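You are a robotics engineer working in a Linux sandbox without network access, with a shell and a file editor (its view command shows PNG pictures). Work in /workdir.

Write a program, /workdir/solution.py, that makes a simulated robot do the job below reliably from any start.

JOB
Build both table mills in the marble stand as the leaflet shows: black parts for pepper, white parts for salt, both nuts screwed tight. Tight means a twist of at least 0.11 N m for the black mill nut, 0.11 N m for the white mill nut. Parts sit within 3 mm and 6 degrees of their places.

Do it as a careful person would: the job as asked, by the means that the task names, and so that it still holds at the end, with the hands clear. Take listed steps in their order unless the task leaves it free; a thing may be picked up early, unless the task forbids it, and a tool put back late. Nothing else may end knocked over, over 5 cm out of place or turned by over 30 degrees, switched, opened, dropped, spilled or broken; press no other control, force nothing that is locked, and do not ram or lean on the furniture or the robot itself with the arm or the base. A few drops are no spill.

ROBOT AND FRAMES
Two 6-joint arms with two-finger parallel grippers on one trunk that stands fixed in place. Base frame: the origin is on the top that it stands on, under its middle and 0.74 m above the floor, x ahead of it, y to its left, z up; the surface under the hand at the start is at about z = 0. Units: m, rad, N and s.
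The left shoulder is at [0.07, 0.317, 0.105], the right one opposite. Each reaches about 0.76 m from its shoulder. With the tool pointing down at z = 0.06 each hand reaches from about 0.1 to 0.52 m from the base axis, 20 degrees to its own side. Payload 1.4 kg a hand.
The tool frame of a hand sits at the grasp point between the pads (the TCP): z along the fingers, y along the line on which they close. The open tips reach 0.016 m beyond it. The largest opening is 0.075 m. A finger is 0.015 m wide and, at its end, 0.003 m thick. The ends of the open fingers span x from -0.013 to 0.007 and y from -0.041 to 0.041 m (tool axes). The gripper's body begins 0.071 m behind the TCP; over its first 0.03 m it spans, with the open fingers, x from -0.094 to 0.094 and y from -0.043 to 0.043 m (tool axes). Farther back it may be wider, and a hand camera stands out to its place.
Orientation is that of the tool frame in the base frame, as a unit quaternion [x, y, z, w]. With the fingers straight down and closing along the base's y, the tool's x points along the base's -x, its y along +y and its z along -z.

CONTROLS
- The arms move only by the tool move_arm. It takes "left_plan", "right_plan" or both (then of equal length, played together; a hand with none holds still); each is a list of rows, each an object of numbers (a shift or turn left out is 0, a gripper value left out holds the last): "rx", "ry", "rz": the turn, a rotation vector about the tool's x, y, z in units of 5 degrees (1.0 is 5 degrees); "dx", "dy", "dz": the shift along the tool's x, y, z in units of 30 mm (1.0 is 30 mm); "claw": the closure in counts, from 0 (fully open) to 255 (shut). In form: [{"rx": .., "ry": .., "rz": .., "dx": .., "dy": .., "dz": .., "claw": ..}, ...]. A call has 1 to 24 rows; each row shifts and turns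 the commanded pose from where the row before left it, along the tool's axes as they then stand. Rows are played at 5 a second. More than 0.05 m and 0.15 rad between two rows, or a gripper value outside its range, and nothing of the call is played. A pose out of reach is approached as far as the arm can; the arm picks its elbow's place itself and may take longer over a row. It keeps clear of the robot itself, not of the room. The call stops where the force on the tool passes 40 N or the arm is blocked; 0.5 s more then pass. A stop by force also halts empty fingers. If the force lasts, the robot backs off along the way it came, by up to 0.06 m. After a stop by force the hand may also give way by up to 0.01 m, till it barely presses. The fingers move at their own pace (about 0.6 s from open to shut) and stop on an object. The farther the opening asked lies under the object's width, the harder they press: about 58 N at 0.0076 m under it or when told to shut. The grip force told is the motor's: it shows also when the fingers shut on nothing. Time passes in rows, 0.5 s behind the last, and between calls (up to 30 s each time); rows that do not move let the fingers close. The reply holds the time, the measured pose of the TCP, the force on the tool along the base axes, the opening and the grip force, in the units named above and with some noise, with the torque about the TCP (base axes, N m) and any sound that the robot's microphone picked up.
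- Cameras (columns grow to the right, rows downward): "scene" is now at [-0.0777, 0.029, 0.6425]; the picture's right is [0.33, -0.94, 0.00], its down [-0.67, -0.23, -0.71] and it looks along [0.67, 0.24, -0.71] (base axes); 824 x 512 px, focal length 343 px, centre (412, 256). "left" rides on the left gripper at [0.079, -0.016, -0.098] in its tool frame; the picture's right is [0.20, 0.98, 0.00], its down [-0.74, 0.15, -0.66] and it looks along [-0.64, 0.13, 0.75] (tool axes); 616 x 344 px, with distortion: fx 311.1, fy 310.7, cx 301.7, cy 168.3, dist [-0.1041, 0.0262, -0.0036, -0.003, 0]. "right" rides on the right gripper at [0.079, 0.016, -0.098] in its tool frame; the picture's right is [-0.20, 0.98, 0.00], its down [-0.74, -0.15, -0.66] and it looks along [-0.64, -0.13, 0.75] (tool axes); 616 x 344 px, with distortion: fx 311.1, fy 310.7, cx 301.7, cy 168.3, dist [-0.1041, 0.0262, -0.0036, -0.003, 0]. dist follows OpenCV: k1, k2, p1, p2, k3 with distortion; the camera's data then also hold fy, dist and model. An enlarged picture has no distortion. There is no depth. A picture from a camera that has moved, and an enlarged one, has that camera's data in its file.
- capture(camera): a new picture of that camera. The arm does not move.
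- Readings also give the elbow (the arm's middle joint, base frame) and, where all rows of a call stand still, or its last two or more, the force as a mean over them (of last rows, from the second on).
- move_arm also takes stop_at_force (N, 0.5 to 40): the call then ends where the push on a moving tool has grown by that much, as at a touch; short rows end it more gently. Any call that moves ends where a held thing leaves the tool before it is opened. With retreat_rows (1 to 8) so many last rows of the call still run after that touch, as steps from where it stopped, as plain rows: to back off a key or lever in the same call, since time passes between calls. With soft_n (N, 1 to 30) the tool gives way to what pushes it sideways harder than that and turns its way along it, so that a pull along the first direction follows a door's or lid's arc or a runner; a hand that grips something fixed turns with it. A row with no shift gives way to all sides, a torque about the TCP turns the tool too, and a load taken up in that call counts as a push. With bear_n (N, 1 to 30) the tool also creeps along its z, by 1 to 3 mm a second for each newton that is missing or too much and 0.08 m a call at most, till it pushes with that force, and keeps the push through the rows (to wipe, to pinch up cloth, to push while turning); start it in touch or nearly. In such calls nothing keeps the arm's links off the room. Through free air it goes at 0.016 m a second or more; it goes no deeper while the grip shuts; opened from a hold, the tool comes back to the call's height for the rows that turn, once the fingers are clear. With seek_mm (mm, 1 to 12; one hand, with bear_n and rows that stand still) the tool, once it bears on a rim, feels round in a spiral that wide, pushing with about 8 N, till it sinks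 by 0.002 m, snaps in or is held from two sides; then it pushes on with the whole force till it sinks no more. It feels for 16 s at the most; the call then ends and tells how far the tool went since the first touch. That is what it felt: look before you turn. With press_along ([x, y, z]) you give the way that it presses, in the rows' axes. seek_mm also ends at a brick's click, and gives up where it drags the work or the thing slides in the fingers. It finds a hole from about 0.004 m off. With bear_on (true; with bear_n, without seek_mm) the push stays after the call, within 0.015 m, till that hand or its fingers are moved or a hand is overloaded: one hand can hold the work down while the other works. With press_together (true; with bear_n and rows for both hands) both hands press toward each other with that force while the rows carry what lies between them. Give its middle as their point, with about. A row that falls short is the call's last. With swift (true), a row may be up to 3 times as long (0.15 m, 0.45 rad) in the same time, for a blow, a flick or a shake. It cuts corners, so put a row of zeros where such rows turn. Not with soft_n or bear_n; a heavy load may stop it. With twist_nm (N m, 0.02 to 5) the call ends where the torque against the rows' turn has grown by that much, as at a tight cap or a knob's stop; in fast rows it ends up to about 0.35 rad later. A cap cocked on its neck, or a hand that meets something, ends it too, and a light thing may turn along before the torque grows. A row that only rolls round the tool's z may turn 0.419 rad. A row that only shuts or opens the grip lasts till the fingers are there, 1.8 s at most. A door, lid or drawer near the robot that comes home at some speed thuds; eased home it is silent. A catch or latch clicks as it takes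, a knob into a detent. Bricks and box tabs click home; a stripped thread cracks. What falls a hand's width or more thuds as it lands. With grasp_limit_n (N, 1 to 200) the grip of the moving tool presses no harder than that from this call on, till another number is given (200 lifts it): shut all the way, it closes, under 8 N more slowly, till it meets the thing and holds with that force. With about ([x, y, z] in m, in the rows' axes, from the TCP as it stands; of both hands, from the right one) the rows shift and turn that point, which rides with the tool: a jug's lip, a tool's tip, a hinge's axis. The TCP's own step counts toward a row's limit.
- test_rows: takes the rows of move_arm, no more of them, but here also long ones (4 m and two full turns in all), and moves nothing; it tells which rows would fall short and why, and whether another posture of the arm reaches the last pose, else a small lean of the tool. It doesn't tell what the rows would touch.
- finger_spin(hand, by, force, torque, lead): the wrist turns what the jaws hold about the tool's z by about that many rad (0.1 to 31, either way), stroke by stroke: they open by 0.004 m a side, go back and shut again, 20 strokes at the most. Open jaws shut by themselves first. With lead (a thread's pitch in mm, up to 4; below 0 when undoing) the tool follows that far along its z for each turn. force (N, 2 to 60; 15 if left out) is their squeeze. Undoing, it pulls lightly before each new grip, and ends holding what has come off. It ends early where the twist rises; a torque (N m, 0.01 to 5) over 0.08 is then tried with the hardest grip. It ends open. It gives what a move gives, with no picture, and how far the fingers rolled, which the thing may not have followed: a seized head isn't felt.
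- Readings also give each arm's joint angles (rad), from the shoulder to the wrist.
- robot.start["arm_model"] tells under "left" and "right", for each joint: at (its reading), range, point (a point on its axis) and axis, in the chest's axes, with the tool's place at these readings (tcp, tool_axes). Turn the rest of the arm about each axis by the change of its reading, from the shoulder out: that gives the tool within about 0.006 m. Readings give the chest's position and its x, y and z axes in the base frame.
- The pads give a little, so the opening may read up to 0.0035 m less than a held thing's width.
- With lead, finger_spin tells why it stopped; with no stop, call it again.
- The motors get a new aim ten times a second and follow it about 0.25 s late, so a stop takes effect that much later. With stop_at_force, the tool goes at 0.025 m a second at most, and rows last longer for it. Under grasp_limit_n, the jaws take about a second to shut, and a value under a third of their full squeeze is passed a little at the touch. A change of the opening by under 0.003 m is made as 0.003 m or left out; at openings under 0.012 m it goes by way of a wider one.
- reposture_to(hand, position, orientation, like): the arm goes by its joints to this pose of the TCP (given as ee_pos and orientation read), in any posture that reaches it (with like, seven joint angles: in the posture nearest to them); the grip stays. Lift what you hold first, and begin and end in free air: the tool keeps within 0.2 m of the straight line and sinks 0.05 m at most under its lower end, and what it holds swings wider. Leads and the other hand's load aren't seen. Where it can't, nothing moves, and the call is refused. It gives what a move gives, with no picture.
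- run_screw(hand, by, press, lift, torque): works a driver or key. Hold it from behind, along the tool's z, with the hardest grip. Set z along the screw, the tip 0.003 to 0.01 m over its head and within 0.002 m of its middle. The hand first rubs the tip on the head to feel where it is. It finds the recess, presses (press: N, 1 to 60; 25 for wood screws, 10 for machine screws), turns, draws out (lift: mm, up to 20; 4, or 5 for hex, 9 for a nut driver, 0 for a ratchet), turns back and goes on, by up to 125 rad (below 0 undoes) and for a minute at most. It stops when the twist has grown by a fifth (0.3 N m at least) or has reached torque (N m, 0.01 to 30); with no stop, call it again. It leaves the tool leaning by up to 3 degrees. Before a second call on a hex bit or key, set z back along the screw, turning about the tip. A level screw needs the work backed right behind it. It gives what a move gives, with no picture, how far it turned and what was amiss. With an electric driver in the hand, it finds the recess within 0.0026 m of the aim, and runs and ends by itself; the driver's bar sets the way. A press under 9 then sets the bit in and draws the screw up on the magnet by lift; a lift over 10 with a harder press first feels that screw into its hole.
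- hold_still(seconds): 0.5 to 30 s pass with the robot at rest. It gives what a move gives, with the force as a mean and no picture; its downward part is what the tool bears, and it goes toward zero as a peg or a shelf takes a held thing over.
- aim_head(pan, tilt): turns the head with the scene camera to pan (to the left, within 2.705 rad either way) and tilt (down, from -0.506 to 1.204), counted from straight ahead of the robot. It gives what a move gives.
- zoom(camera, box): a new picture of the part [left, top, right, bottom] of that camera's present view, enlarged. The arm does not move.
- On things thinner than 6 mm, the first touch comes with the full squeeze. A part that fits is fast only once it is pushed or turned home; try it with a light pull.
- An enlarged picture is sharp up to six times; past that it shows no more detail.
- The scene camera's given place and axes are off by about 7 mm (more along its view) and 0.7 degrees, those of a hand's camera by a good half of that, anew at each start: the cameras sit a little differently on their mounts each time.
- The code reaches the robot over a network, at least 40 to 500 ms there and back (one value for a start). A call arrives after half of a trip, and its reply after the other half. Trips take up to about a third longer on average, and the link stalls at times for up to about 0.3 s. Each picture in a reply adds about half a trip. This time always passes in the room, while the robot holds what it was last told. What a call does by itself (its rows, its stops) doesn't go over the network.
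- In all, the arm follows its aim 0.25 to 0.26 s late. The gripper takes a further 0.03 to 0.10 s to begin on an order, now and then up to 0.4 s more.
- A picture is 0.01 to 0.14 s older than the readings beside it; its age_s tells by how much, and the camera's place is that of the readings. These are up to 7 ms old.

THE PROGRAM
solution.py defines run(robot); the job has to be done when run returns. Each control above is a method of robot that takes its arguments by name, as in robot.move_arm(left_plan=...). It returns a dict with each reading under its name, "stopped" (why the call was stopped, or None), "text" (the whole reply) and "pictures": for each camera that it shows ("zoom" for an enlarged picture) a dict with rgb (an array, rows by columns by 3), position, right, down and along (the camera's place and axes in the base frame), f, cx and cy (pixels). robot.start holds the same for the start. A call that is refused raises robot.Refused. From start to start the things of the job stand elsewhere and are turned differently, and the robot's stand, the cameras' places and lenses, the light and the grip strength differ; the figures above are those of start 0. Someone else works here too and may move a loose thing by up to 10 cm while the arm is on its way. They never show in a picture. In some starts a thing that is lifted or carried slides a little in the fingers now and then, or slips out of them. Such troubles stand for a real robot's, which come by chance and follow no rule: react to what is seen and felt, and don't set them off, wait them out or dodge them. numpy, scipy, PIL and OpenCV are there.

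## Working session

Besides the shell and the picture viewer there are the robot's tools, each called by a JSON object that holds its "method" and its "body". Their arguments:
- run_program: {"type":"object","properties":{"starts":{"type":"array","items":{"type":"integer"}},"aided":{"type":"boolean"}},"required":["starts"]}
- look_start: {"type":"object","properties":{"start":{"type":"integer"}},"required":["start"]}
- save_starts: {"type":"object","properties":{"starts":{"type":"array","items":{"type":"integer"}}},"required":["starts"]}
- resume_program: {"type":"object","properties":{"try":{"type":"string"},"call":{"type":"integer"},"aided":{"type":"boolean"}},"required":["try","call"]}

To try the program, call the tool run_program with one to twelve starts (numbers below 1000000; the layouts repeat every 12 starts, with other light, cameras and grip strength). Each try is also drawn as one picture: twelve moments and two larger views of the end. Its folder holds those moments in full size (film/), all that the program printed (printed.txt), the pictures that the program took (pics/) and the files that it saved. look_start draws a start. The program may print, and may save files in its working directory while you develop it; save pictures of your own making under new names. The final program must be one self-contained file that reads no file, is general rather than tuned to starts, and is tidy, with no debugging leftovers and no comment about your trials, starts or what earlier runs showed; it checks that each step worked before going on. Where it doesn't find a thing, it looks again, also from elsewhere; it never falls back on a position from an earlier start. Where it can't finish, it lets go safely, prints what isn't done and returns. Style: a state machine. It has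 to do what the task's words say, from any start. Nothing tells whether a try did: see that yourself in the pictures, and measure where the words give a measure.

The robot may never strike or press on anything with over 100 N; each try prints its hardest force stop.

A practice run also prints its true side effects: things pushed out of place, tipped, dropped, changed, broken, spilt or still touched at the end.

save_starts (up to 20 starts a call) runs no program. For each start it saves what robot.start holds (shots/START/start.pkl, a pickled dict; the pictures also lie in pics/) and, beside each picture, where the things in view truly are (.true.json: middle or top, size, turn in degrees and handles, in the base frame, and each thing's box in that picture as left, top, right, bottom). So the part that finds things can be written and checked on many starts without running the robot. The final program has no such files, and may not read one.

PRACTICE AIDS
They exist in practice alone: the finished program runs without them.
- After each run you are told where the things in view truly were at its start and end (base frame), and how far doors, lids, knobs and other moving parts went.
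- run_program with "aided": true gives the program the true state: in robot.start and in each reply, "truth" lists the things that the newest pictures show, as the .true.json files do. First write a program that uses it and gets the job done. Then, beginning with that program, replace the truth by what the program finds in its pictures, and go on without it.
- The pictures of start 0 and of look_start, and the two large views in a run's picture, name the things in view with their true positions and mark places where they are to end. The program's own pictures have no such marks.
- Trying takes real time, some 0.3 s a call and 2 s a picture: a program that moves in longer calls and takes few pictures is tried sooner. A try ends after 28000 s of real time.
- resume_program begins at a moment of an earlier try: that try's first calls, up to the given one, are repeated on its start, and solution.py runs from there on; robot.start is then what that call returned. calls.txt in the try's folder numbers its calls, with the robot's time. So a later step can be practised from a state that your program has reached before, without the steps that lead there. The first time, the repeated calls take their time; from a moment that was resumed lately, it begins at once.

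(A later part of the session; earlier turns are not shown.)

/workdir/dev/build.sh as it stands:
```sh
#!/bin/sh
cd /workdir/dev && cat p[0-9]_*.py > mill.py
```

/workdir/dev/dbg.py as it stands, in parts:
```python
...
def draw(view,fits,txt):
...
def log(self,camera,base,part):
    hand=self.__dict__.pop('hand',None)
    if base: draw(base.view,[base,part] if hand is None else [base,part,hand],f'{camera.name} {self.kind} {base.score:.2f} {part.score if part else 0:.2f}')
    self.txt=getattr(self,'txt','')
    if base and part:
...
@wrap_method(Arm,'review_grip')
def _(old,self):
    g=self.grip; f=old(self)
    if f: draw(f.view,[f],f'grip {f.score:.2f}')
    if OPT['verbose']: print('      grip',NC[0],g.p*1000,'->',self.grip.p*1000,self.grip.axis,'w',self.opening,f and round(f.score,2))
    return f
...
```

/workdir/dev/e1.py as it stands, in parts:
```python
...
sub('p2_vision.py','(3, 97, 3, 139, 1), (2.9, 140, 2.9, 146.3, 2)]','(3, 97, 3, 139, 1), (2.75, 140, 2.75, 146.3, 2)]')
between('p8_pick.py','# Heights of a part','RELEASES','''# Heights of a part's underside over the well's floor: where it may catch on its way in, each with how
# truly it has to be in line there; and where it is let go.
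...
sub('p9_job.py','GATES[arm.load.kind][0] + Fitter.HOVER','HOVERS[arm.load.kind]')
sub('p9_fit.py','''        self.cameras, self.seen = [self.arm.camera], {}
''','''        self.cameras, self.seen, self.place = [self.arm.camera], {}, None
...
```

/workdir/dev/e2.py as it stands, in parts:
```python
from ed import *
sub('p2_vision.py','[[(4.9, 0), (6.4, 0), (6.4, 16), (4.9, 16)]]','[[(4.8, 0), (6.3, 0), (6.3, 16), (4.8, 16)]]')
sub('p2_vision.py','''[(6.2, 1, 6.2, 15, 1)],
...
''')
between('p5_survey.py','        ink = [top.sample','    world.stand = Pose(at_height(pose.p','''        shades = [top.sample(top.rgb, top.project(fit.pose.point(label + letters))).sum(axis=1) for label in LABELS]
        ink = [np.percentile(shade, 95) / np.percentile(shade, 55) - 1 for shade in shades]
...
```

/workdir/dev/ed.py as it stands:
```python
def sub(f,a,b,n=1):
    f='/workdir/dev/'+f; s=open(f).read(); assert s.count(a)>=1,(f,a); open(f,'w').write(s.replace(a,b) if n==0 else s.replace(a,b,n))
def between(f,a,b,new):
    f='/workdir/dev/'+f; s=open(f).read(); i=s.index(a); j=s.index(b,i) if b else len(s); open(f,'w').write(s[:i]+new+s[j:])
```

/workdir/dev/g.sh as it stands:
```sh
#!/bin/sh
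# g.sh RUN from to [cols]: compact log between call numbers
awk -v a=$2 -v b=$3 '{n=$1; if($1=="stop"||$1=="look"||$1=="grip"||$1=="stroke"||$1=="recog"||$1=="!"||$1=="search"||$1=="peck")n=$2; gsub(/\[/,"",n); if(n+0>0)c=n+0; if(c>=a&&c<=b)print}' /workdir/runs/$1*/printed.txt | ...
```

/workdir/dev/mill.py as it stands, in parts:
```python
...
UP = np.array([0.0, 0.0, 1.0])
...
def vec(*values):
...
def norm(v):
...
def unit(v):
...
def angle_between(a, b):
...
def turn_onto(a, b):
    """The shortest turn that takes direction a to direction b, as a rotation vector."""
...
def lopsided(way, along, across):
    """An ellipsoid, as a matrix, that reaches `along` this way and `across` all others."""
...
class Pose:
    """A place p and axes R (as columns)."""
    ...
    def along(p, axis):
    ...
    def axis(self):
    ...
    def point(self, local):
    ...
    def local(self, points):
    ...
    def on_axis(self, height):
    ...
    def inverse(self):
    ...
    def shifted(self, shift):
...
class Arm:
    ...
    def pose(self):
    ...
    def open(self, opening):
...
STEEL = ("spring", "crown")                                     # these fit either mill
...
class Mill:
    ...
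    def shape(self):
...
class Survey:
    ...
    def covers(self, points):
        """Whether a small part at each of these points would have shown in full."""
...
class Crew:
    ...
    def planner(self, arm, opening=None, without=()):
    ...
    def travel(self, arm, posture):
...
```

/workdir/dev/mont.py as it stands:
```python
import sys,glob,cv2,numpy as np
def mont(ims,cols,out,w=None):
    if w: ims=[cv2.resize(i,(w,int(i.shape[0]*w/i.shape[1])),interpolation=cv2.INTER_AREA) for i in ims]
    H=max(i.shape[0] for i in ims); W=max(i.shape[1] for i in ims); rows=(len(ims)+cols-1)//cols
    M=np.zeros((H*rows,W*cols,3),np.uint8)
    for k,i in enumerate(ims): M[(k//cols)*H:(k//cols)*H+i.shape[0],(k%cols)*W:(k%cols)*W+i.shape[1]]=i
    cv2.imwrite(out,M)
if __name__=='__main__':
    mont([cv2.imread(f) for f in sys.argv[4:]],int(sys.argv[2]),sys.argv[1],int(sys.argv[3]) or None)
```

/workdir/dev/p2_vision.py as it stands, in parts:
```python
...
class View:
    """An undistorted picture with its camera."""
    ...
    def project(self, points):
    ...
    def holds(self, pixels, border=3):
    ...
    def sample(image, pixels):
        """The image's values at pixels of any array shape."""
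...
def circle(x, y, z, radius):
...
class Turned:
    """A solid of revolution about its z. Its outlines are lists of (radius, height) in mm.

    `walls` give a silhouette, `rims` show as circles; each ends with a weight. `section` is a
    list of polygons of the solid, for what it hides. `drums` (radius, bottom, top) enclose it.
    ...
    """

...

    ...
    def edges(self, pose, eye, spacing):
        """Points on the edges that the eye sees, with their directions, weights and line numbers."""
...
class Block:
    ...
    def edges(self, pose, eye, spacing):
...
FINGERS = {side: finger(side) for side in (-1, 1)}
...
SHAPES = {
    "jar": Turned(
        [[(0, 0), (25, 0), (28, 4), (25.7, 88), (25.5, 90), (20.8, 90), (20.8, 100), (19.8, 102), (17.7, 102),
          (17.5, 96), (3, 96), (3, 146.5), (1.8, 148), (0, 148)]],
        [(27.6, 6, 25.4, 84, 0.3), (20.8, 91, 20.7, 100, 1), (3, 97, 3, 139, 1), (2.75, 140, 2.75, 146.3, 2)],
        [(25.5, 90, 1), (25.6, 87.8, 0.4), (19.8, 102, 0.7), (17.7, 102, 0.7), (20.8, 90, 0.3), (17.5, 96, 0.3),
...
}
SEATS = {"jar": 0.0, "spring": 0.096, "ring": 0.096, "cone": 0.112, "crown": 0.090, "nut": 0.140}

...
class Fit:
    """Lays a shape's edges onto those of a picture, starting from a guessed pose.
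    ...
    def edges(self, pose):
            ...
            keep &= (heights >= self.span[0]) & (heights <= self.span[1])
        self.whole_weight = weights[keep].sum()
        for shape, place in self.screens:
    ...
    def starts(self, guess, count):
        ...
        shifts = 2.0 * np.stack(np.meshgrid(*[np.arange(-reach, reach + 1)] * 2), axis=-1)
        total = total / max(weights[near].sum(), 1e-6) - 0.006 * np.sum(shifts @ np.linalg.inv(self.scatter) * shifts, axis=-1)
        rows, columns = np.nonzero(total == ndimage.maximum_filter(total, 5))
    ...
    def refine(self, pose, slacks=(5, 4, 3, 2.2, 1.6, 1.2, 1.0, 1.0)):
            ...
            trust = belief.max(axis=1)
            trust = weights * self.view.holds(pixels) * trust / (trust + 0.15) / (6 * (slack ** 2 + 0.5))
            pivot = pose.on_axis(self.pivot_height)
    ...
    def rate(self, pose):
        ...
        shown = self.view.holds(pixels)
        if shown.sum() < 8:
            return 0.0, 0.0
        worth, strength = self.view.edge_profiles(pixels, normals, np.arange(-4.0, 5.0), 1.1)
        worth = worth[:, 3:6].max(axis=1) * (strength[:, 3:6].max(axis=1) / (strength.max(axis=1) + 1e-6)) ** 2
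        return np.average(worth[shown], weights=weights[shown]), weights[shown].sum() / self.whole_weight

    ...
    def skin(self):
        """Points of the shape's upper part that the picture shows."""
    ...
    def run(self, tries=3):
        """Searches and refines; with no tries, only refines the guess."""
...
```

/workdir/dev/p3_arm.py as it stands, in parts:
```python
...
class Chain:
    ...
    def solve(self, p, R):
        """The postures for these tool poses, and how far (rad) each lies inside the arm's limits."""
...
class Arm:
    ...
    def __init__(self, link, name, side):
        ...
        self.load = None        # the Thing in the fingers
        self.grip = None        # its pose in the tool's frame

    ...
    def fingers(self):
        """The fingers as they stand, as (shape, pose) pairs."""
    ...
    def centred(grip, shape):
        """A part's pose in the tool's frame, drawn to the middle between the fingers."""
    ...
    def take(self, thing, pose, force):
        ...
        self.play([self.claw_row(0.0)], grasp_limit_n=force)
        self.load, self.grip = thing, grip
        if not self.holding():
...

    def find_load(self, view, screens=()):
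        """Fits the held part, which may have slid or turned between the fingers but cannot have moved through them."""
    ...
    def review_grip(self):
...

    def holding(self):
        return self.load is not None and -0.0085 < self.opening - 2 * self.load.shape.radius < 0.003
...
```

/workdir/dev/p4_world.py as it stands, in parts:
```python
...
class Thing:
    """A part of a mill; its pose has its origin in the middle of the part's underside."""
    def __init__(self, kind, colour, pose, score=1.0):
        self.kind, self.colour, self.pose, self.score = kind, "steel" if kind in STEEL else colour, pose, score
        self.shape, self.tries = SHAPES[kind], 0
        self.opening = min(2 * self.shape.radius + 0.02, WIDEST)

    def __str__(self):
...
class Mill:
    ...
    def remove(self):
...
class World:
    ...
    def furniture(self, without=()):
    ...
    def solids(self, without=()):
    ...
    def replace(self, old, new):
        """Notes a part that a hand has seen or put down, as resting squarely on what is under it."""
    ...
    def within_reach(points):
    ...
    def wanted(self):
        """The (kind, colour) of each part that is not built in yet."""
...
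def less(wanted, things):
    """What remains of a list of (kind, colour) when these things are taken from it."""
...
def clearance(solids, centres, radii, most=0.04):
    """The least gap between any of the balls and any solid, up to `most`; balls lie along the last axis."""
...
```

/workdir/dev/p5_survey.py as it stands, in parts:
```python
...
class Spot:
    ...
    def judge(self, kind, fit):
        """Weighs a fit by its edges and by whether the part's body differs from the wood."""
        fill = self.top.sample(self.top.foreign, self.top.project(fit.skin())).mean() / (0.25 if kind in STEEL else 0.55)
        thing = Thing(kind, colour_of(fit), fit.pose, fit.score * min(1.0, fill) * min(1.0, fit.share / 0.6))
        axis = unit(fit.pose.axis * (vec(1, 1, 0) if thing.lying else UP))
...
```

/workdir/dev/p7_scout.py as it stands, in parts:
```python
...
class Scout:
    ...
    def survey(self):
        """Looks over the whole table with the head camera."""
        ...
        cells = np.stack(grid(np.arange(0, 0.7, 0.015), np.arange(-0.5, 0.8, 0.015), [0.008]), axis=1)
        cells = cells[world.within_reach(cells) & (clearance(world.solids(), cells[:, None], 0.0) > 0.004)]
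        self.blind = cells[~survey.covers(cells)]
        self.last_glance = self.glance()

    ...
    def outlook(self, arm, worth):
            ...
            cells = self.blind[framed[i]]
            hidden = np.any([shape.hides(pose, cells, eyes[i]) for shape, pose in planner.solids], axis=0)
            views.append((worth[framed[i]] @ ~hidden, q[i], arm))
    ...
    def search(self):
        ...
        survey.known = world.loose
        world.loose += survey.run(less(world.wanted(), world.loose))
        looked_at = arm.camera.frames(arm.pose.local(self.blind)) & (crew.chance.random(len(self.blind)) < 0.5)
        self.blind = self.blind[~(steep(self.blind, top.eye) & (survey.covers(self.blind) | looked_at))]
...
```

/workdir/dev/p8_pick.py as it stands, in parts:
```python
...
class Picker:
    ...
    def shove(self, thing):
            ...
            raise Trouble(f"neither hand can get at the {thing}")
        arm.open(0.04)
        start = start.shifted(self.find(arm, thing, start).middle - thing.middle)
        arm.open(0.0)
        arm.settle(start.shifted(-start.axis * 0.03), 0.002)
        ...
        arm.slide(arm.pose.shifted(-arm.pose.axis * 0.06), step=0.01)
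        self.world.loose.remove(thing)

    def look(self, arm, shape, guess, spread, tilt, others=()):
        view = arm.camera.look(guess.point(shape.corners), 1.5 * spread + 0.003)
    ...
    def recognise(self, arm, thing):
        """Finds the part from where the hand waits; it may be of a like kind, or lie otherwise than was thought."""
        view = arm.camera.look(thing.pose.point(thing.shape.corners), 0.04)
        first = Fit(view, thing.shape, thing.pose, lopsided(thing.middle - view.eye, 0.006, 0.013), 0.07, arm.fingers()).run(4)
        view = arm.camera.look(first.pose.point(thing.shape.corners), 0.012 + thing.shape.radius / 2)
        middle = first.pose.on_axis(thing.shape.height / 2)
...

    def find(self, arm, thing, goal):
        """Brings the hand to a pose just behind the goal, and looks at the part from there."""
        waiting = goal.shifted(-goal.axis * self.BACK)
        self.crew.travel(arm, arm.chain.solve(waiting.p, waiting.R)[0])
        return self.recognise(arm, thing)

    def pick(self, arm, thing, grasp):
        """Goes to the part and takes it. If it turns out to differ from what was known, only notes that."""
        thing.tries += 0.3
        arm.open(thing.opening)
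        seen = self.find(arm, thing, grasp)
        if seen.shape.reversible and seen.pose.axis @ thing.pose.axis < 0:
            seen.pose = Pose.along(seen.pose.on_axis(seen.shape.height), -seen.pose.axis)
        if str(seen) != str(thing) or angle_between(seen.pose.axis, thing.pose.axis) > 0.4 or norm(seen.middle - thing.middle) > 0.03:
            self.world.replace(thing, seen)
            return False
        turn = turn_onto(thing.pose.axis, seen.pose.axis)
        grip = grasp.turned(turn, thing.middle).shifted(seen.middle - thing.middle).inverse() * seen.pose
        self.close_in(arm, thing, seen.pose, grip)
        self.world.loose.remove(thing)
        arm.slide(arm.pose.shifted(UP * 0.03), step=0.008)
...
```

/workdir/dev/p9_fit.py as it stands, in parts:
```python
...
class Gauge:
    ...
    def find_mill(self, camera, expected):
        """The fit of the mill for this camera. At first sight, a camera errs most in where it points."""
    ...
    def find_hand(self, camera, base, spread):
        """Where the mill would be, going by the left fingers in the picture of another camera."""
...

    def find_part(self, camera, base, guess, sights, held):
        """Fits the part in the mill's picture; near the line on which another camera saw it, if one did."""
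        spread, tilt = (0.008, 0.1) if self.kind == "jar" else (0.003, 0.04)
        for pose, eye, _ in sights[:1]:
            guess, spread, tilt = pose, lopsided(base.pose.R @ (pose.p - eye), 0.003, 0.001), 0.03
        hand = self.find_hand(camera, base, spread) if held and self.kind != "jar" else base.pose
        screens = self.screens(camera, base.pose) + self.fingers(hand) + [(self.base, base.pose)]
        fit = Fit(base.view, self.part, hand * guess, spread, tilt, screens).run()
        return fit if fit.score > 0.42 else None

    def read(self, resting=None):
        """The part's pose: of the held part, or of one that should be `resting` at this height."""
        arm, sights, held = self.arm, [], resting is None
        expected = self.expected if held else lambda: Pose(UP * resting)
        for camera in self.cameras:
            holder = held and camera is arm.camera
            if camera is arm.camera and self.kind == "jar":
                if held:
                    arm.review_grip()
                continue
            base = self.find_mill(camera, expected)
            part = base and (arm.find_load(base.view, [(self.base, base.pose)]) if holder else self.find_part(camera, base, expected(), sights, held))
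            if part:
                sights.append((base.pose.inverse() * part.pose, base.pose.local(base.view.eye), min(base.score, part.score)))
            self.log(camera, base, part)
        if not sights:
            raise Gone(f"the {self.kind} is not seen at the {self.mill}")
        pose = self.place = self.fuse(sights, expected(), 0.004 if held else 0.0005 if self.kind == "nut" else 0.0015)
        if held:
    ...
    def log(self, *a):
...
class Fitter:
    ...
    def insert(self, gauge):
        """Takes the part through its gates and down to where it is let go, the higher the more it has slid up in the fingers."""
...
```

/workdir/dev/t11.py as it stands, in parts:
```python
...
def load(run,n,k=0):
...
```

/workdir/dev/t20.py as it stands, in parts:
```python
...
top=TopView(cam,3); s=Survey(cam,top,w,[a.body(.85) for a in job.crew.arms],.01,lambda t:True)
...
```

View /tmp/a.png

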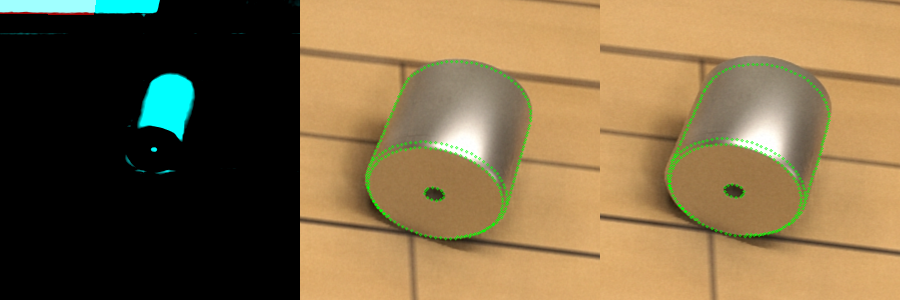

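```bash
cd /workdir/dev && python - <<'E'
from ed import *
sub('p5_survey.py','''        fill = self.top.sample(self.top.foreign, self.top.project(fit.skin())).mean() / (0.25 if kind in STEEL else 0.55)
''','''        back = [fit.pose.on_axis(t * fit.shape.height) + UP * fit.shape.radius / 2 for t in np.linspace(0.1, 0.9, 9)]
        mirrors = kind in STEEL and fit.pose.axis[2] < 0.7      # a steel face that is not turned up looks like the wood
        fill = self.top.sample(self.top.foreign, self.top.project(back if mirrors else fit.skin())).mean() / (0.25 if kind in STEEL else 0.55)
''')
E
sh build.sh; python t20.py 020_start6 638 621 "(.399,-.204)" | sed -n 2p; sh g.sh 020_start8 262 352 175
```

```text
[('white nut', 0.86, array([264.6,  -9.6,   8.5])), ('black nut', 0.85, array([138.9, 237.9,   8.5])), ('steel crown', 0.75, array([ 401.2, -205.3,   27. ]))] 6.605618953704834
 262 G [-0.8 -0.5 134.6] 0.4 true [-1. 0. 134. 1. 0.] l[1.4 -0.3 133.2]0.72/0.65 r[-1.1 -0.4 134.3]0.70/0.47 h0.88[0.3 -0.3 131.3] e[-3. 0.6 136.2]
 peck 262 ok [-0.7 -0.4] play 0.7 next [0. 0.]
 267 G [0.8 0.1 95.4] 1.2 true [0. 0. 96. 0. 0.] l[0.9 0.1 95.6]0.76/0.82 r[0.6 0.4 94.9]0.66/0.63
the spring of the pepper mill is in place
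[270 t262 cpu40] PICK left steel spring [189.4 264.7 8.] lean 0.35
 recog 273 spring+1.0:0.72/0.71 spring-0.0:0.65/0.63 spring+1.0:0.56/0.54 spring+0.0:0.46/0.41 pale 0.8 off [-2.8 -3.1 4.3]
 look 275 0.72 [1.7 -3.1 61.]
 look 277 0.70 [2.8 -0.9 37.]
 look 279 0.72 [-0.8 0.1 26.]
 look 281 0.73 [-0. 0.3 26.2]
 look 283 0.70 [2.3 -0.5 26.2]
 grip 286 [2.3 0. 26.2] -> [3.7 0.5 26.1] [-0.3 -0. -0.9] w 0.0117 0.66
[286 t280 cpu42] DELIVER
 293 G [0.8 0.5 177.7] 1.8 true [1. 1. 177. 3. 0.] l[2.9 0.2 176.2]0.78/0.73 r[0.7 0.6 177.7]0.88/0.48 h0.55[3. 0.2 174.4] e[1. -0.1 173.9]
 296 G [-0.1 -0. 160.5] 7.8 true [-1. 1. 157. 2. 0.] l[4.8 -0.8 157.2]0.83/0.65 r[-1.1 -0. 159.6]0.88/0.53 h0.62[4.8 -1.1 156.] e[-0.8 1.3 158.3]
 299 G [0.1 -0.7 155.8] 1.9 true [-2. 1. 152. 9. 0.] l[5.1 -1.6 153.8]0.84/0.60 r[-1.5 -0.9 153.6]0.84/0.45 h0.61[4. -1.8 151.6] e[0.1 -0.3 156.2]
 302 G [0.1 -0.5 147.3] 1.7 true [0. 1. 141. 10. 0.] l[7.6 -1.9 143.]0.82/0.63 r[-0.8 -0.7 146.6]0.81/0.46 h0.66[5.8 -2. 142.6] e[3.1 -1.1 144.7]
 peck 302 MISS [-0.1 -0.5] play 1.5 next [0.2 0.5]
 305 G [-0.3 -0.5 147.4] 4.4 true [0. 1. 139. 9. 0.] l[3.8 -1.3 145.4]0.58/0.70 r[-0.9 -0.7 146.7]0.74/0.59 h0.69[5.6 -2.2 141.3] e[-1.9 0.2 145.3]
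 peck 305 MISS [-0.9 -0.4] play 1.5 next [0.8 0.8]
 308 G [4.4 1.1 151.7] 0.7 true [5. 1. 149. 12. 4.] l[9.4 0.2 150.4]0.67/0.66 r[1.7 1.2 148.]0.50/0.45 h0.63[6.8 0.2 144.8] e[9.8 -1.4 155.7]
 peck 308 MISS [4.5 1.1] play 1.5 next [0.8 0.8]
 311 G [-2.5 1.8 152.7] 1.0 true [1. 2. 148. 12. 4.] l[3.6 0.6 149.2]0.73/0.61 r[-3.1 1.6 152.3]0.60/0.54 h0.68[3.7 0. 145.4] e[-0.4 1.2 151.2]
 peck 311 MISS [-2.6 1.8] play 1.5 next [0.8 0.8]
 314 G [-8.1 3.6 158.2] 3.0 true [-2. 2. 150. 9. 0.] l[-8.1 3.6 158.2]0.51/0.62 r nopart e[-8.5 3.2 155.3]
 317 G [-4.8 3.3 150.2] 3.5 true [4. 0. 150. 11. 0.] l[-4.8 3.3 150.2]0.61/0.66 r nopart e[-1.2 2.1 157.5]
 320 G [-6.4 3.1 150.7] 2.0 true [10. -1. 151. 14. 0.] l[-6.4 3.1 150.7]0.63/0.76 r nopart e[0.6 0.6 151.5]
 323 G [0.8 1.3 151.2] 0.8 true [16. -3. 153. 15. 0.] l[0.8 1.3 151.2]0.68/0.52 r nopart e[0.8 1.2 151.8]
 326 G [1.8 0.4 143.6] 1.4 true [17. -4. 145. 15. 0.] l[1.8 0.4 143.6]0.64/0.63 r nopart e[1.4 0.8 143.8]
 peck 326 ok [1.9 0.5] play 1.5 next [1.2 0.5]
 329 G [2.7 0.4 130.7] 1.2 true [16. -4. 134. 15. 0.] l[2.7 0.4 130.7]0.58/0.46 r nopart e[0.1 0.6 132.7]
 peck 329 ok [2.9 0.5] play 0.7 next [1.8 0.5]
 334 G [-2.7 -7.2 88.8] 0.3 true [57. 92. 96. 0. 0.] l[-5. -7.4 90.8]0.70/0.52 r nopart
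[334 t326 cpu50] REGRIP
the spring of the salt mill does not sit right
 look 336 0.33 [-4.3 -2.4 55.4]
regrip: the steel spring was lost from sight
[336 t328 cpu50] RECOVER
[337 t331 cpu50] SURVEY
 stand [414.4 260.3] -122.0 lack [] clutter 8 crs0.83 crs0.82 nuw0.89 cow0.90 nub0.80 riw0.96 rib0.95 cob0.89
check: the spring is not seen at the salt mill
```

```bash
cd /workdir/dev && cat ovs.py | head -20; python ovs.py 020_start8 4 460 283 286 291 293 295 296 301 302 316 317 322 323
```

```text
import sys,glob,cv2,os
from mont import mont
run,cols,w=sys.argv[1],int(sys.argv[2]),int(sys.argv[3]); sel=[]
F=sorted(glob.glob(f'/workdir/runs/{run}*/ov/*.jpg'),key=lambda f:int(f.split('_')[-1][:-4]))
for a in sys.argv[4:]:
    lo,hi=(a.split('-')*2)[:2]
    sel+=[f for f in F if int(lo)<=int(os.path.basename(f)[:4])<=int(hi)]
mont([cv2.imread(f) for f in sel],cols,'/tmp/a.png',w or None)
```

View /tmp/a.png

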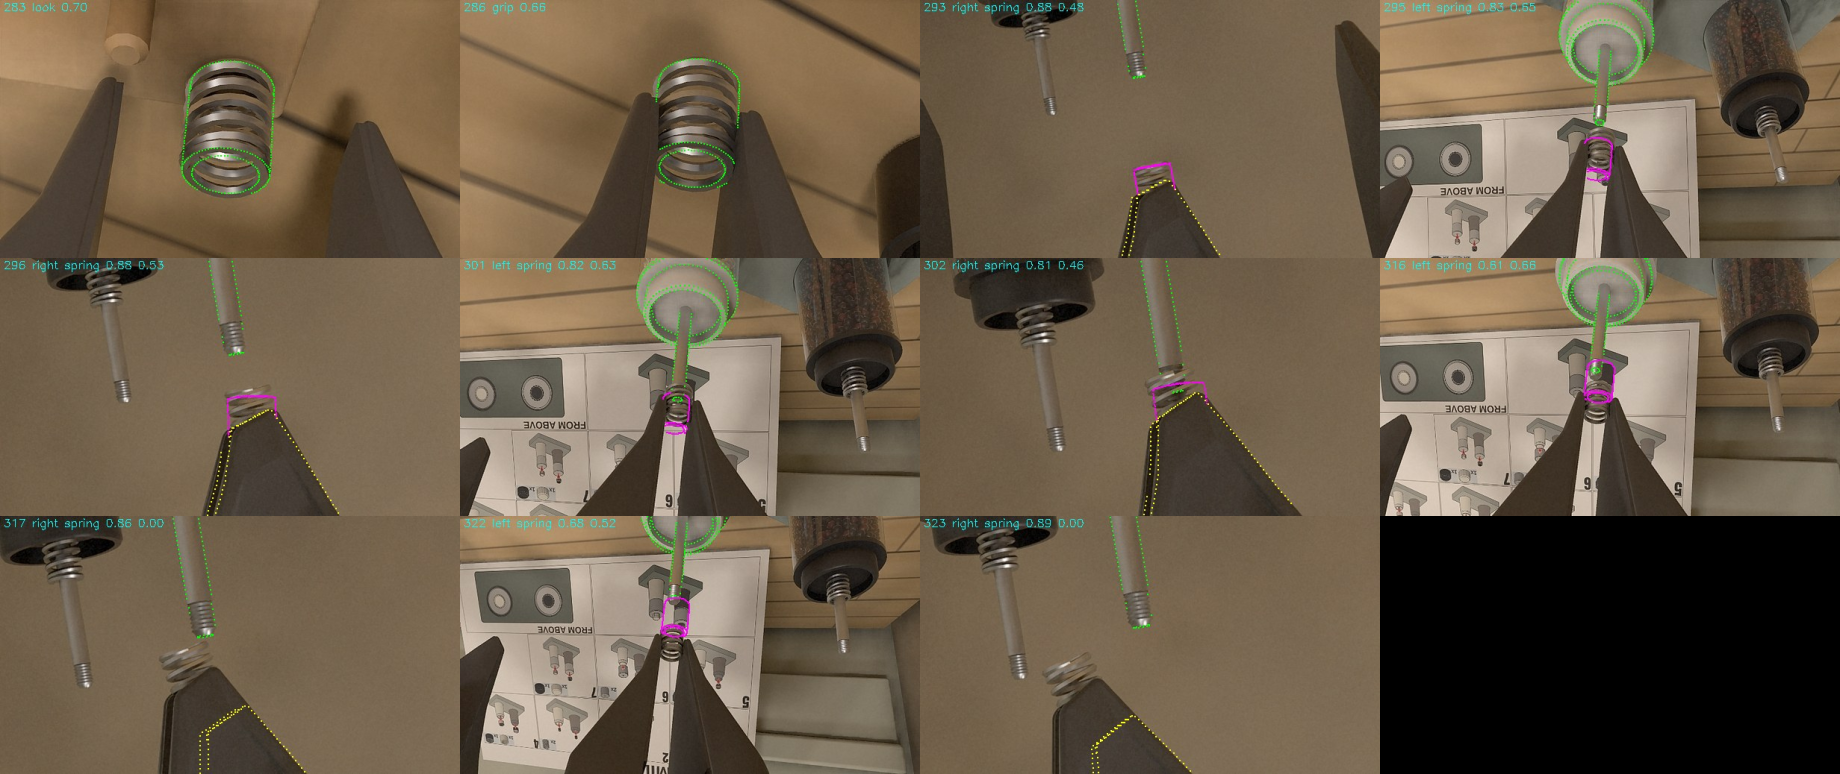

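```bash
cd /workdir/dev && python - <<'E'
from ed import *
sub('p2_vision.py','total / max(weights[near].sum(), 1e-6)','total / max(weights[near].clip(0).sum(), 1e-6)')
sub('p2_vision.py','self.whole_weight = weights[keep].sum()','self.whole_weight = weights[keep].clip(0).sum()')
sub('p2_vision.py','trust = weights * self.view.holds(pixels)','trust = weights.clip(0) * self.view.holds(pixels)')
sub('p2_vision.py','''        if shown.sum() < 8:
            return 0.0, 0.0
''','''        weight = weights[shown].clip(0).sum()
        if np.sum(weights[shown] > 0) < 8:
            return 0.0, 0.0
''')
sub('p2_vision.py','return np.average(worth[shown], weights=weights[shown]), weights[shown].sum() / self.whole_weight','return max(worth[shown] @ weights[shown] / weight, 0.0), weight / self.whole_weight')
E
sh build.sh; cat > t21.py <<'E'
import glob,pickle,sys,numpy as np,cv2,mill
from mill import *
np.set_printoptions(precision=1,suppress=True,linewidth=170)
def view(d):
    return View(dict(rgb=d['rgb'],position=d['eye'],right=d['axes'][0],down=d['axes'][1],along=d['axes'][2],f=d['f'],cx=d['centre'][0]+.5,cy=d['centre'][1]+.5))
import os
if not os.path.exists('/tmp/spr.pkl'):
    D=[]
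    for f in sorted(glob.glob('../runs/0[12][80]_*/ov/*.pkl')):
        if os.path.getsize(f)>1e6: continue
        d=pickle.load(open(f,'rb'))
        if d['txt'].startswith('right spring') and len(d['poses'])==3 and d['poses'][1] and d['truth']:
            T=d['truth']; S=[o for o in T if 'spring' in o['name'] and o['centre'][2]>.12]; J=[o for o in T if 'jar' in o['name']]
            if not S or not J: continue
            s=np.array(max(S,key=lambda o:o['centre'][2])['centre']); j=np.array(min(J,key=lambda o:norm((np.array(o['centre'])-s)[:2]))['centre'])
            d['true']=s-j+UP*(.074-.008); d['file']=f[8:18]+f[-12:]; D.append(d)
    pickle.dump(D,open('/tmp/spr.pkl','wb'))
D=pickle.load(open('/tmp/spr.pkl','rb'))[::2]; print(len(D))
S=SHAPES['spring']; sec=S.section
def model(neg,wz=(-3,),wall=0,rw=1):
    return Turned(sec,[(6.2,1,6.2,15,1)]+[(6.2,-5,6.2,-2,-wall),(6.2,18,6.2,21,-wall)]*bool(wall),[(6.15,.5,rw),(6.15,15.5,1),(4.72,15.8,.7),(4.72,.2,.7)]+[(6.15,z,-neg) for z in wz if neg])
for name,M in dict(old=S,n5=model(.3,(-2,-3.5)),n1=model(.6,(-2,-3.5)),n3=model(.3,(-1.5,-3,-4.5))).items():
    E=[];SC=[]
    for d in D:
        v=view(d); B,P,H=(Pose(p[2],p[3]) for p in d['poses'])
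        scr=[(b,H*Pose((0,s*.0058,0))) for s in(-1,1) for b in FINGERS[s]]+[(SHAPES['jar'],B)]
        for dz in(-.003,.003):
            g=B*Pose(d['true']+UP*dz); f=Fit(v,M,g,vec(.0015,.0015,.003),.03,scr).run(3); E.append((B.local(f.pose.p)-d['true'])[2]*1000); SC.append(f.score)
    E=np.array(E); print(name,'bad',np.mean(np.abs(E)>2).round(2),'hi',np.mean(E>2).round(2),'med',np.median(E).round(1),'score',np.percentile(SC,[5,25,50])*100)
E
python t21.py
```

```text
57
old bad 0.4 hi 0.4 med 1.4 score [50.9 59.3 65.6]
n5 bad 0.14 hi 0.13 med 0.7 score [43.  52.8 58.1]
n1 bad 0.1 hi 0.07 med 0.7 score [37.3 49.2 55.5]
n3 bad 0.09 hi 0.05 med 0.7 score [33.9 49.  55.9]
```

```bash
cd /workdir/dev && cat >> t21.py <<'E'
from mont import mont
ims=[]; M=model(.5,(-2,-3.5))
for d in D:
    v=view(d); B,P,H=(Pose(p[2],p[3]) for p in d['poses'])
    scr=[(b,H*Pose((0,s*.0058,0))) for s in(-1,1) for b in FINGERS[s]]+[(SHAPES['jar'],B)]
    g=B*Pose(d['true']+UP*.003); f=Fit(v,M,g,vec(.0015,.0015,.003),.03,scr).run(3); e=(B.local(f.pose.p)-d['true'])[2]*1000
    if abs(e)>2 or f.score<.4:
        im=(255*(v.rgb[...,::-1]/255)**.75).astype(np.uint8).copy(); pts,_,w,_=f.edges(f.pose)
        for p,k in zip(v.project(pts),w): cv2.circle(im,tuple(int(round(x)) for x in p),0,(0,255,0) if k>0 else (0,0,255))
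        im=cv2.resize(cv2.getRectSubPix(im,(150,150),tuple(map(float,v.project(g.p)))),None,fx=2,fy=2); cv2.putText(im,f"{d['file'][:15]} {e:.1f} {f.score:.2f}",(2,14),0,.5,(255,255,0)); ims.append(im)
mont(ims[:12],6,'/tmp/a.png',None)
E
sed -i 's/^for name,M in dict(.*/for name,M in {}.items():/' t21.py; python t21.py
```

```text
57
```

View /tmp/a.png

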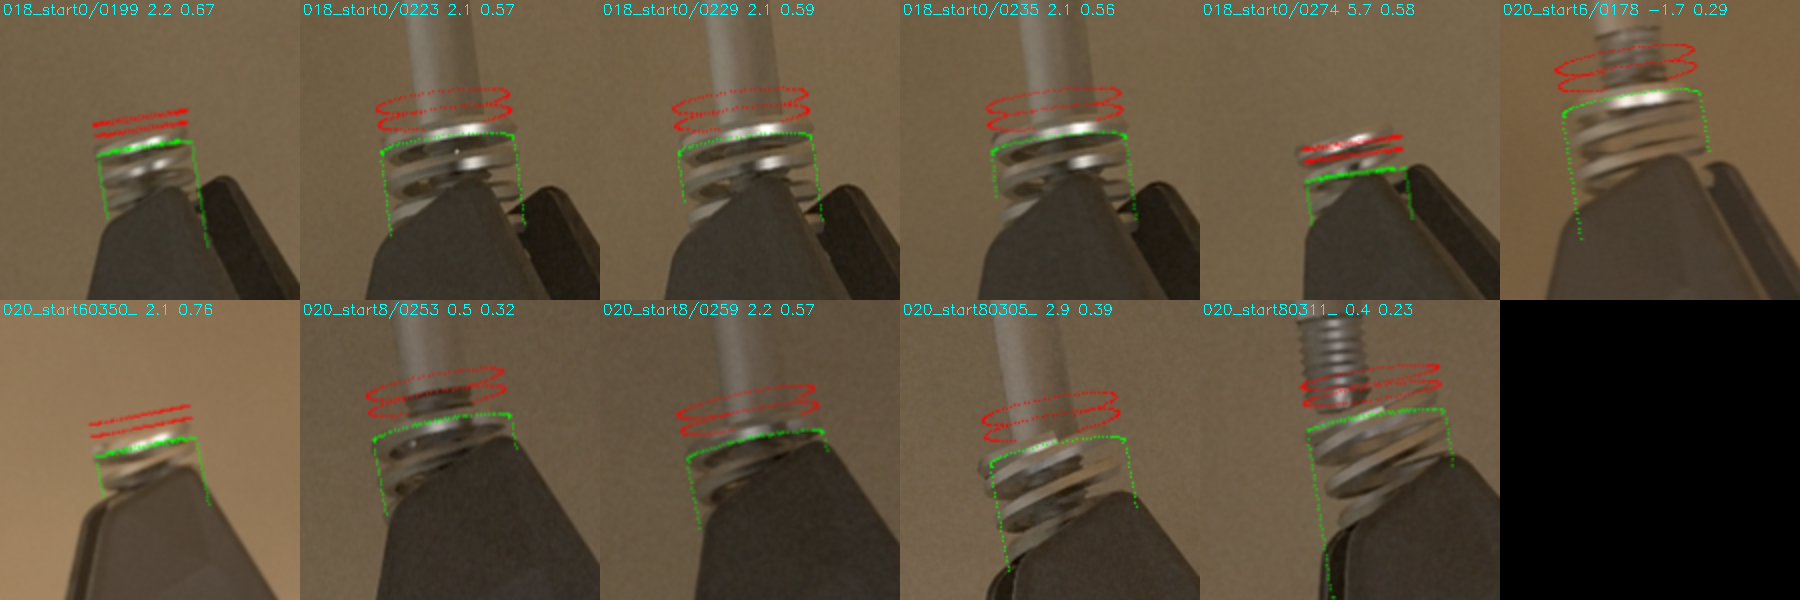

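```bash
cd /workdir/dev && python - <<'E'
from ed import *
between('t21.py','from mont import mont',None,'')
sub('t21.py','for name,M in {}.items():','''def m2(neg,w2,z0=.2,z1=1.7,ww=1): return Turned(sec,[(6.2,.3,6.2,15,ww)],[(6.15,z0,1),(6.15,z1,w2),(6.15,15.5,1),(4.72,15.8,.7)]+[(6.15,z,-neg) for z in(-1.7,-3.3)])
for name,M in dict(a=m2(.3,.7),b=m2(.5,1),c=m2(.4,1,.1,1.5),d=m2(.4,1,.1,1.5,2)).items():''')
sub('t21.py',"E.append((B.local(f.pose.p)-d['true'])[2]*1000);","E.append((B.local(f.pose.p)-d['true'])[2]*1000); LAT.append((B.local(f.pose.p)-d['true'])@unit(np.cross(B.local(v.eye),UP))*1000);")
sub('t21.py',"E=[];SC=[]","E=[];SC=[];LAT=[]")
sub('t21.py',"'score',","'lat',np.std(LAT).round(2),'score',")
E
python t21.py
```

```text
57
a bad 0.12 hi 0.11 med 0.9 lat 0.8 score [36.3 46.8 53.2]
b bad 0.11 hi 0.09 med 0.9 lat 0.76 score [34.1 45.2 54.3]
c bad 0.11 hi 0.07 med 0.9 lat 0.64 score [38.8 49.6 56.7]
d bad 0.11 hi 0.06 med 0.9 lat 0.79 score [36.7 50.4 58.2]
```

```bash
cd /workdir/dev && cat > /tmp/e.py <<'E'
import sys; sys.path.insert(0,'/workdir/dev')
from ed import *
sub('p2_vision.py','''SEATS = {''','''# Seen from the side, any coil of a spring might pass for its end: the end has no edges below it.
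SPRING_END = Turned(SHAPES["spring"].section, [(6.2, 0.3, 6.2, 15, 1)],
                    [(6.15, 0.1, 1), (6.15, 1.5, 1), (6.15, 15.5, 1), (4.72, 15.8, 0.7), (6.15, -1.7, -0.4), (6.15, -3.3, -0.4)])
SEATS = {''')
sub('p2_vision.py','each ends with a weight. `section` is a','each ends with a weight, below 0 where no edge should be. `section` is a')
between('p3_arm.py','    def find_load(self','    def holding(self','''    def review_grip(self, screens=()):
        """Fits the held part, which may have slid or turned between the fingers but cannot have moved through them."""
        shape, across = self.load.shape, self.pose.R[:, 1]
        view = self.camera.look((self.pose * self.grip).point(shape.corners), 0.008)
        near, wide = (Fit(view, shape, self.pose * self.centred(grip, shape), lopsided(across, 0.0008, slide),
                          lopsided(across, turn, 0.015), self.fingers() + list(screens))
                      for grip, slide, turn in ((self.grip, 0.0012, 0.025), (self.first_grip, 0.004, 0.12)))
        moved = near.run().score < 0.7 and wide.run().score > 0.55 and wide.evidence > near.evidence + 0.1
        fit = wide if moved else near
        if fit.score < 0.42:
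            return None
        self.grip = self.pose.inverse() * fit.pose
        return fit

''')
sub('p3_arm.py','        self.load, self.grip = thing, grip','        self.load, self.grip, self.first_grip = thing, grip, grip')
sub('p3_arm.py',"        self.grip = None        # its pose in the tool's frame","        self.grip = self.first_grip = None      # its pose in the tool's frame: now, and as it was taken")
between('p9_fit.py','    def find_part(self','        if not sights:','''    def find_part(self, camera, base, guess, sights, held):
        """Fits the part in the mill's picture; near the line on which another camera saw it, if one did."""
        shape, spread, tilt = (self.part, 0.008, 0.1) if self.kind == "jar" else (self.part, 0.003, 0.04)
        for pose, eye, _ in sights[:1]:
            guess, spread, tilt = pose, lopsided(base.pose.R @ (pose.p - eye), 0.003, 0.001), 0.03
            if self.kind == "spring" and held:
                shape, spread = SPRING_END, spread + lopsided(base.pose.axis, 0.0015, 0.0)
        hand = self.find_hand(camera, base, spread) if held and self.kind != "jar" else base.pose
        screens = self.screens(camera, base.pose) + self.fingers(hand) + [(self.base, base.pose)]
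        fit = Fit(base.view, shape, hand * guess, spread, tilt, screens).run()
        return fit if fit.score > (0.36 if shape is SPRING_END else 0.42) else None

    def read(self, resting=None):
        """The part's pose: of the held part, or of one that should be `resting` at this height."""
        arm, sights, held = self.arm, [], resting is None
        expected = self.expected if held else lambda: Pose(UP * resting)
        for camera in self.cameras:
            holder = held and camera is arm.camera
            if camera is arm.camera and self.kind == "jar":
                if held:
                    arm.review_grip()
                continue
            base = self.find_mill(camera, expected)
            part = base and (arm.review_grip([(self.base, base.pose)]) if holder else self.find_part(camera, base, expected(), sights, held))
            if part:
                sights.append((base.pose.inverse() * part.pose, base.pose.local(base.view.eye), min(base.score, part.score)))
            self.log(camera, base, part)
''')
# rough sightings
sub('p4_world.py','''        self.shape, self.tries = SHAPES[kind], 0
''','''        self.shape, self.tries = SHAPES[kind], 0
        self.rough = False      # whether it was only seen from afar by a hand's camera
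''')
sub('p7_scout.py','''        world.loose += survey.run(less(world.wanted(), world.loose))
''','''        for thing in survey.run(less(world.wanted(), world.loose)):
            thing.rough = True
            world.loose.append(thing)
''')
between('p8_pick.py','        view = arm.camera.look(thing.pose.point(thing.shape.corners), 0.04)','        view = arm.camera.look(first.pose','''        doubt = 0.024 if thing.rough else 0.013
        view = arm.camera.look(thing.pose.point(thing.shape.corners), 3 * doubt)
        first = Fit(view, thing.shape, thing.pose, lopsided(thing.middle - view.eye, doubt / 2, doubt), 0.07, arm.fingers()).run(4)
''')
between('p8_pick.py','    def find(self','        turn = turn_onto(thing.pose.axis','''    def find(self, arm, thing, goal):
        """Looks at the part from just behind the goal. If it differs from what was known, notes that and gives None."""
        arm.open(thing.opening)
        waiting = goal.shifted(-goal.axis * self.BACK)
        self.crew.travel(arm, arm.chain.solve(waiting.p, waiting.R)[0])
        seen = self.recognise(arm, thing)
        if seen.shape.reversible and seen.pose.axis @ thing.pose.axis < 0:
            seen.pose = Pose.along(seen.pose.on_axis(seen.shape.height), -seen.pose.axis)
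        if str(seen) == str(thing) and angle_between(seen.pose.axis, thing.pose.axis) < 0.4 and norm(seen.middle - thing.middle) < 0.02:
            return seen
        self.world.replace(thing, seen)
        return None

    def pick(self, arm, thing, grasp):
        """Goes to the part and takes it; tells whether it did."""
        thing.tries += 0.3
        seen = self.find(arm, thing, grasp)
        if seen is None:
            return False
''')
between('p8_pick.py','        arm.open(0.04)\n','        arm.open(0.0)','''        seen = self.find(arm, thing, start)
        if seen is None:
            return
        start = start.shifted(seen.middle - thing.middle)
''')
sub('p8_pick.py','''        self.world.loose.remove(thing)

    def look''','''        self.world.replace(thing, Thing(thing.kind, thing.colour, thing.pose.shifted(0.7 * stroke)))

    def look''')
sub('p7_scout.py','''        cells = cells[world.within_reach(cells) & (clearance(world.solids(), cells[:, None], 0.0) > 0.004)]
        self.blind = cells[~survey.covers(cells)]
''','''        cells = cells[world.within_reach(cells) & (clearance(world.furniture() + [world.MAST], cells[:, None], 0.0) > 0.004)]
        odd = (clearance(world.clutter, cells[:, None], 0.0) < 0) & (top.sample(np.float32(survey.other_job), top.project(cells)) < 0.5)
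        self.blind = cells[odd | ~survey.covers(cells)]
''')
sub('p7_scout.py','for shape, pose in planner.solids], axis=0)','for shape, pose in self.world.furniture()], axis=0)')
sub('dbg.py','''def _(old,self):
    g=self.grip; f=old(self)
    if f: draw(f.view,[f],f'grip {f.score:.2f}')
    if OPT['verbose']:''','''def _(old,self,*a):
    g=self.grip; f=old(self,*a)
    if f: draw(f.view,[f],f'grip {f.score:.2f}')
    if OPT['verbose'] and (not a or not f or norm(g.p-self.grip.p)>.0015):''')
sub('dbg.py',"if base: draw(base.view,[base,part] if hand is None","if base: draw(base.view,[base,part and (part if part.view is base.view else None)] if hand is None")
E
python /tmp/e.py; sh build.sh; sh g.sh 020_start4 222 262 150 | grep -v ' G '; python pics.py 020_start4 3 500 233-246
```

```text
 peck 224 ok [0.5 0.4] play 0.7 next [0.2 0.2]
the spring of the pepper mill is in place
[232 t213 cpu36] PICK left steel spring [415.4 417.1 6.3] lying lean None
 shove steel spring
 recog 236 spring+1.0:0.81/0.81 spring-0.1:0.54/0.50 spring-0.1:0.41/0.35 spring-0.0:0.39/0.34 pale 1.15 off [-2. -11.3 -5.6]
[241 t231 cpu37] SURVEY
 stand [339.1 268.] -91.0 lack [] clutter 8 crs0.82 crs0.84 nub0.81 cow0.87 nuw0.86 rib0.88 riw0.94 sps0.68 cob0.86
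```

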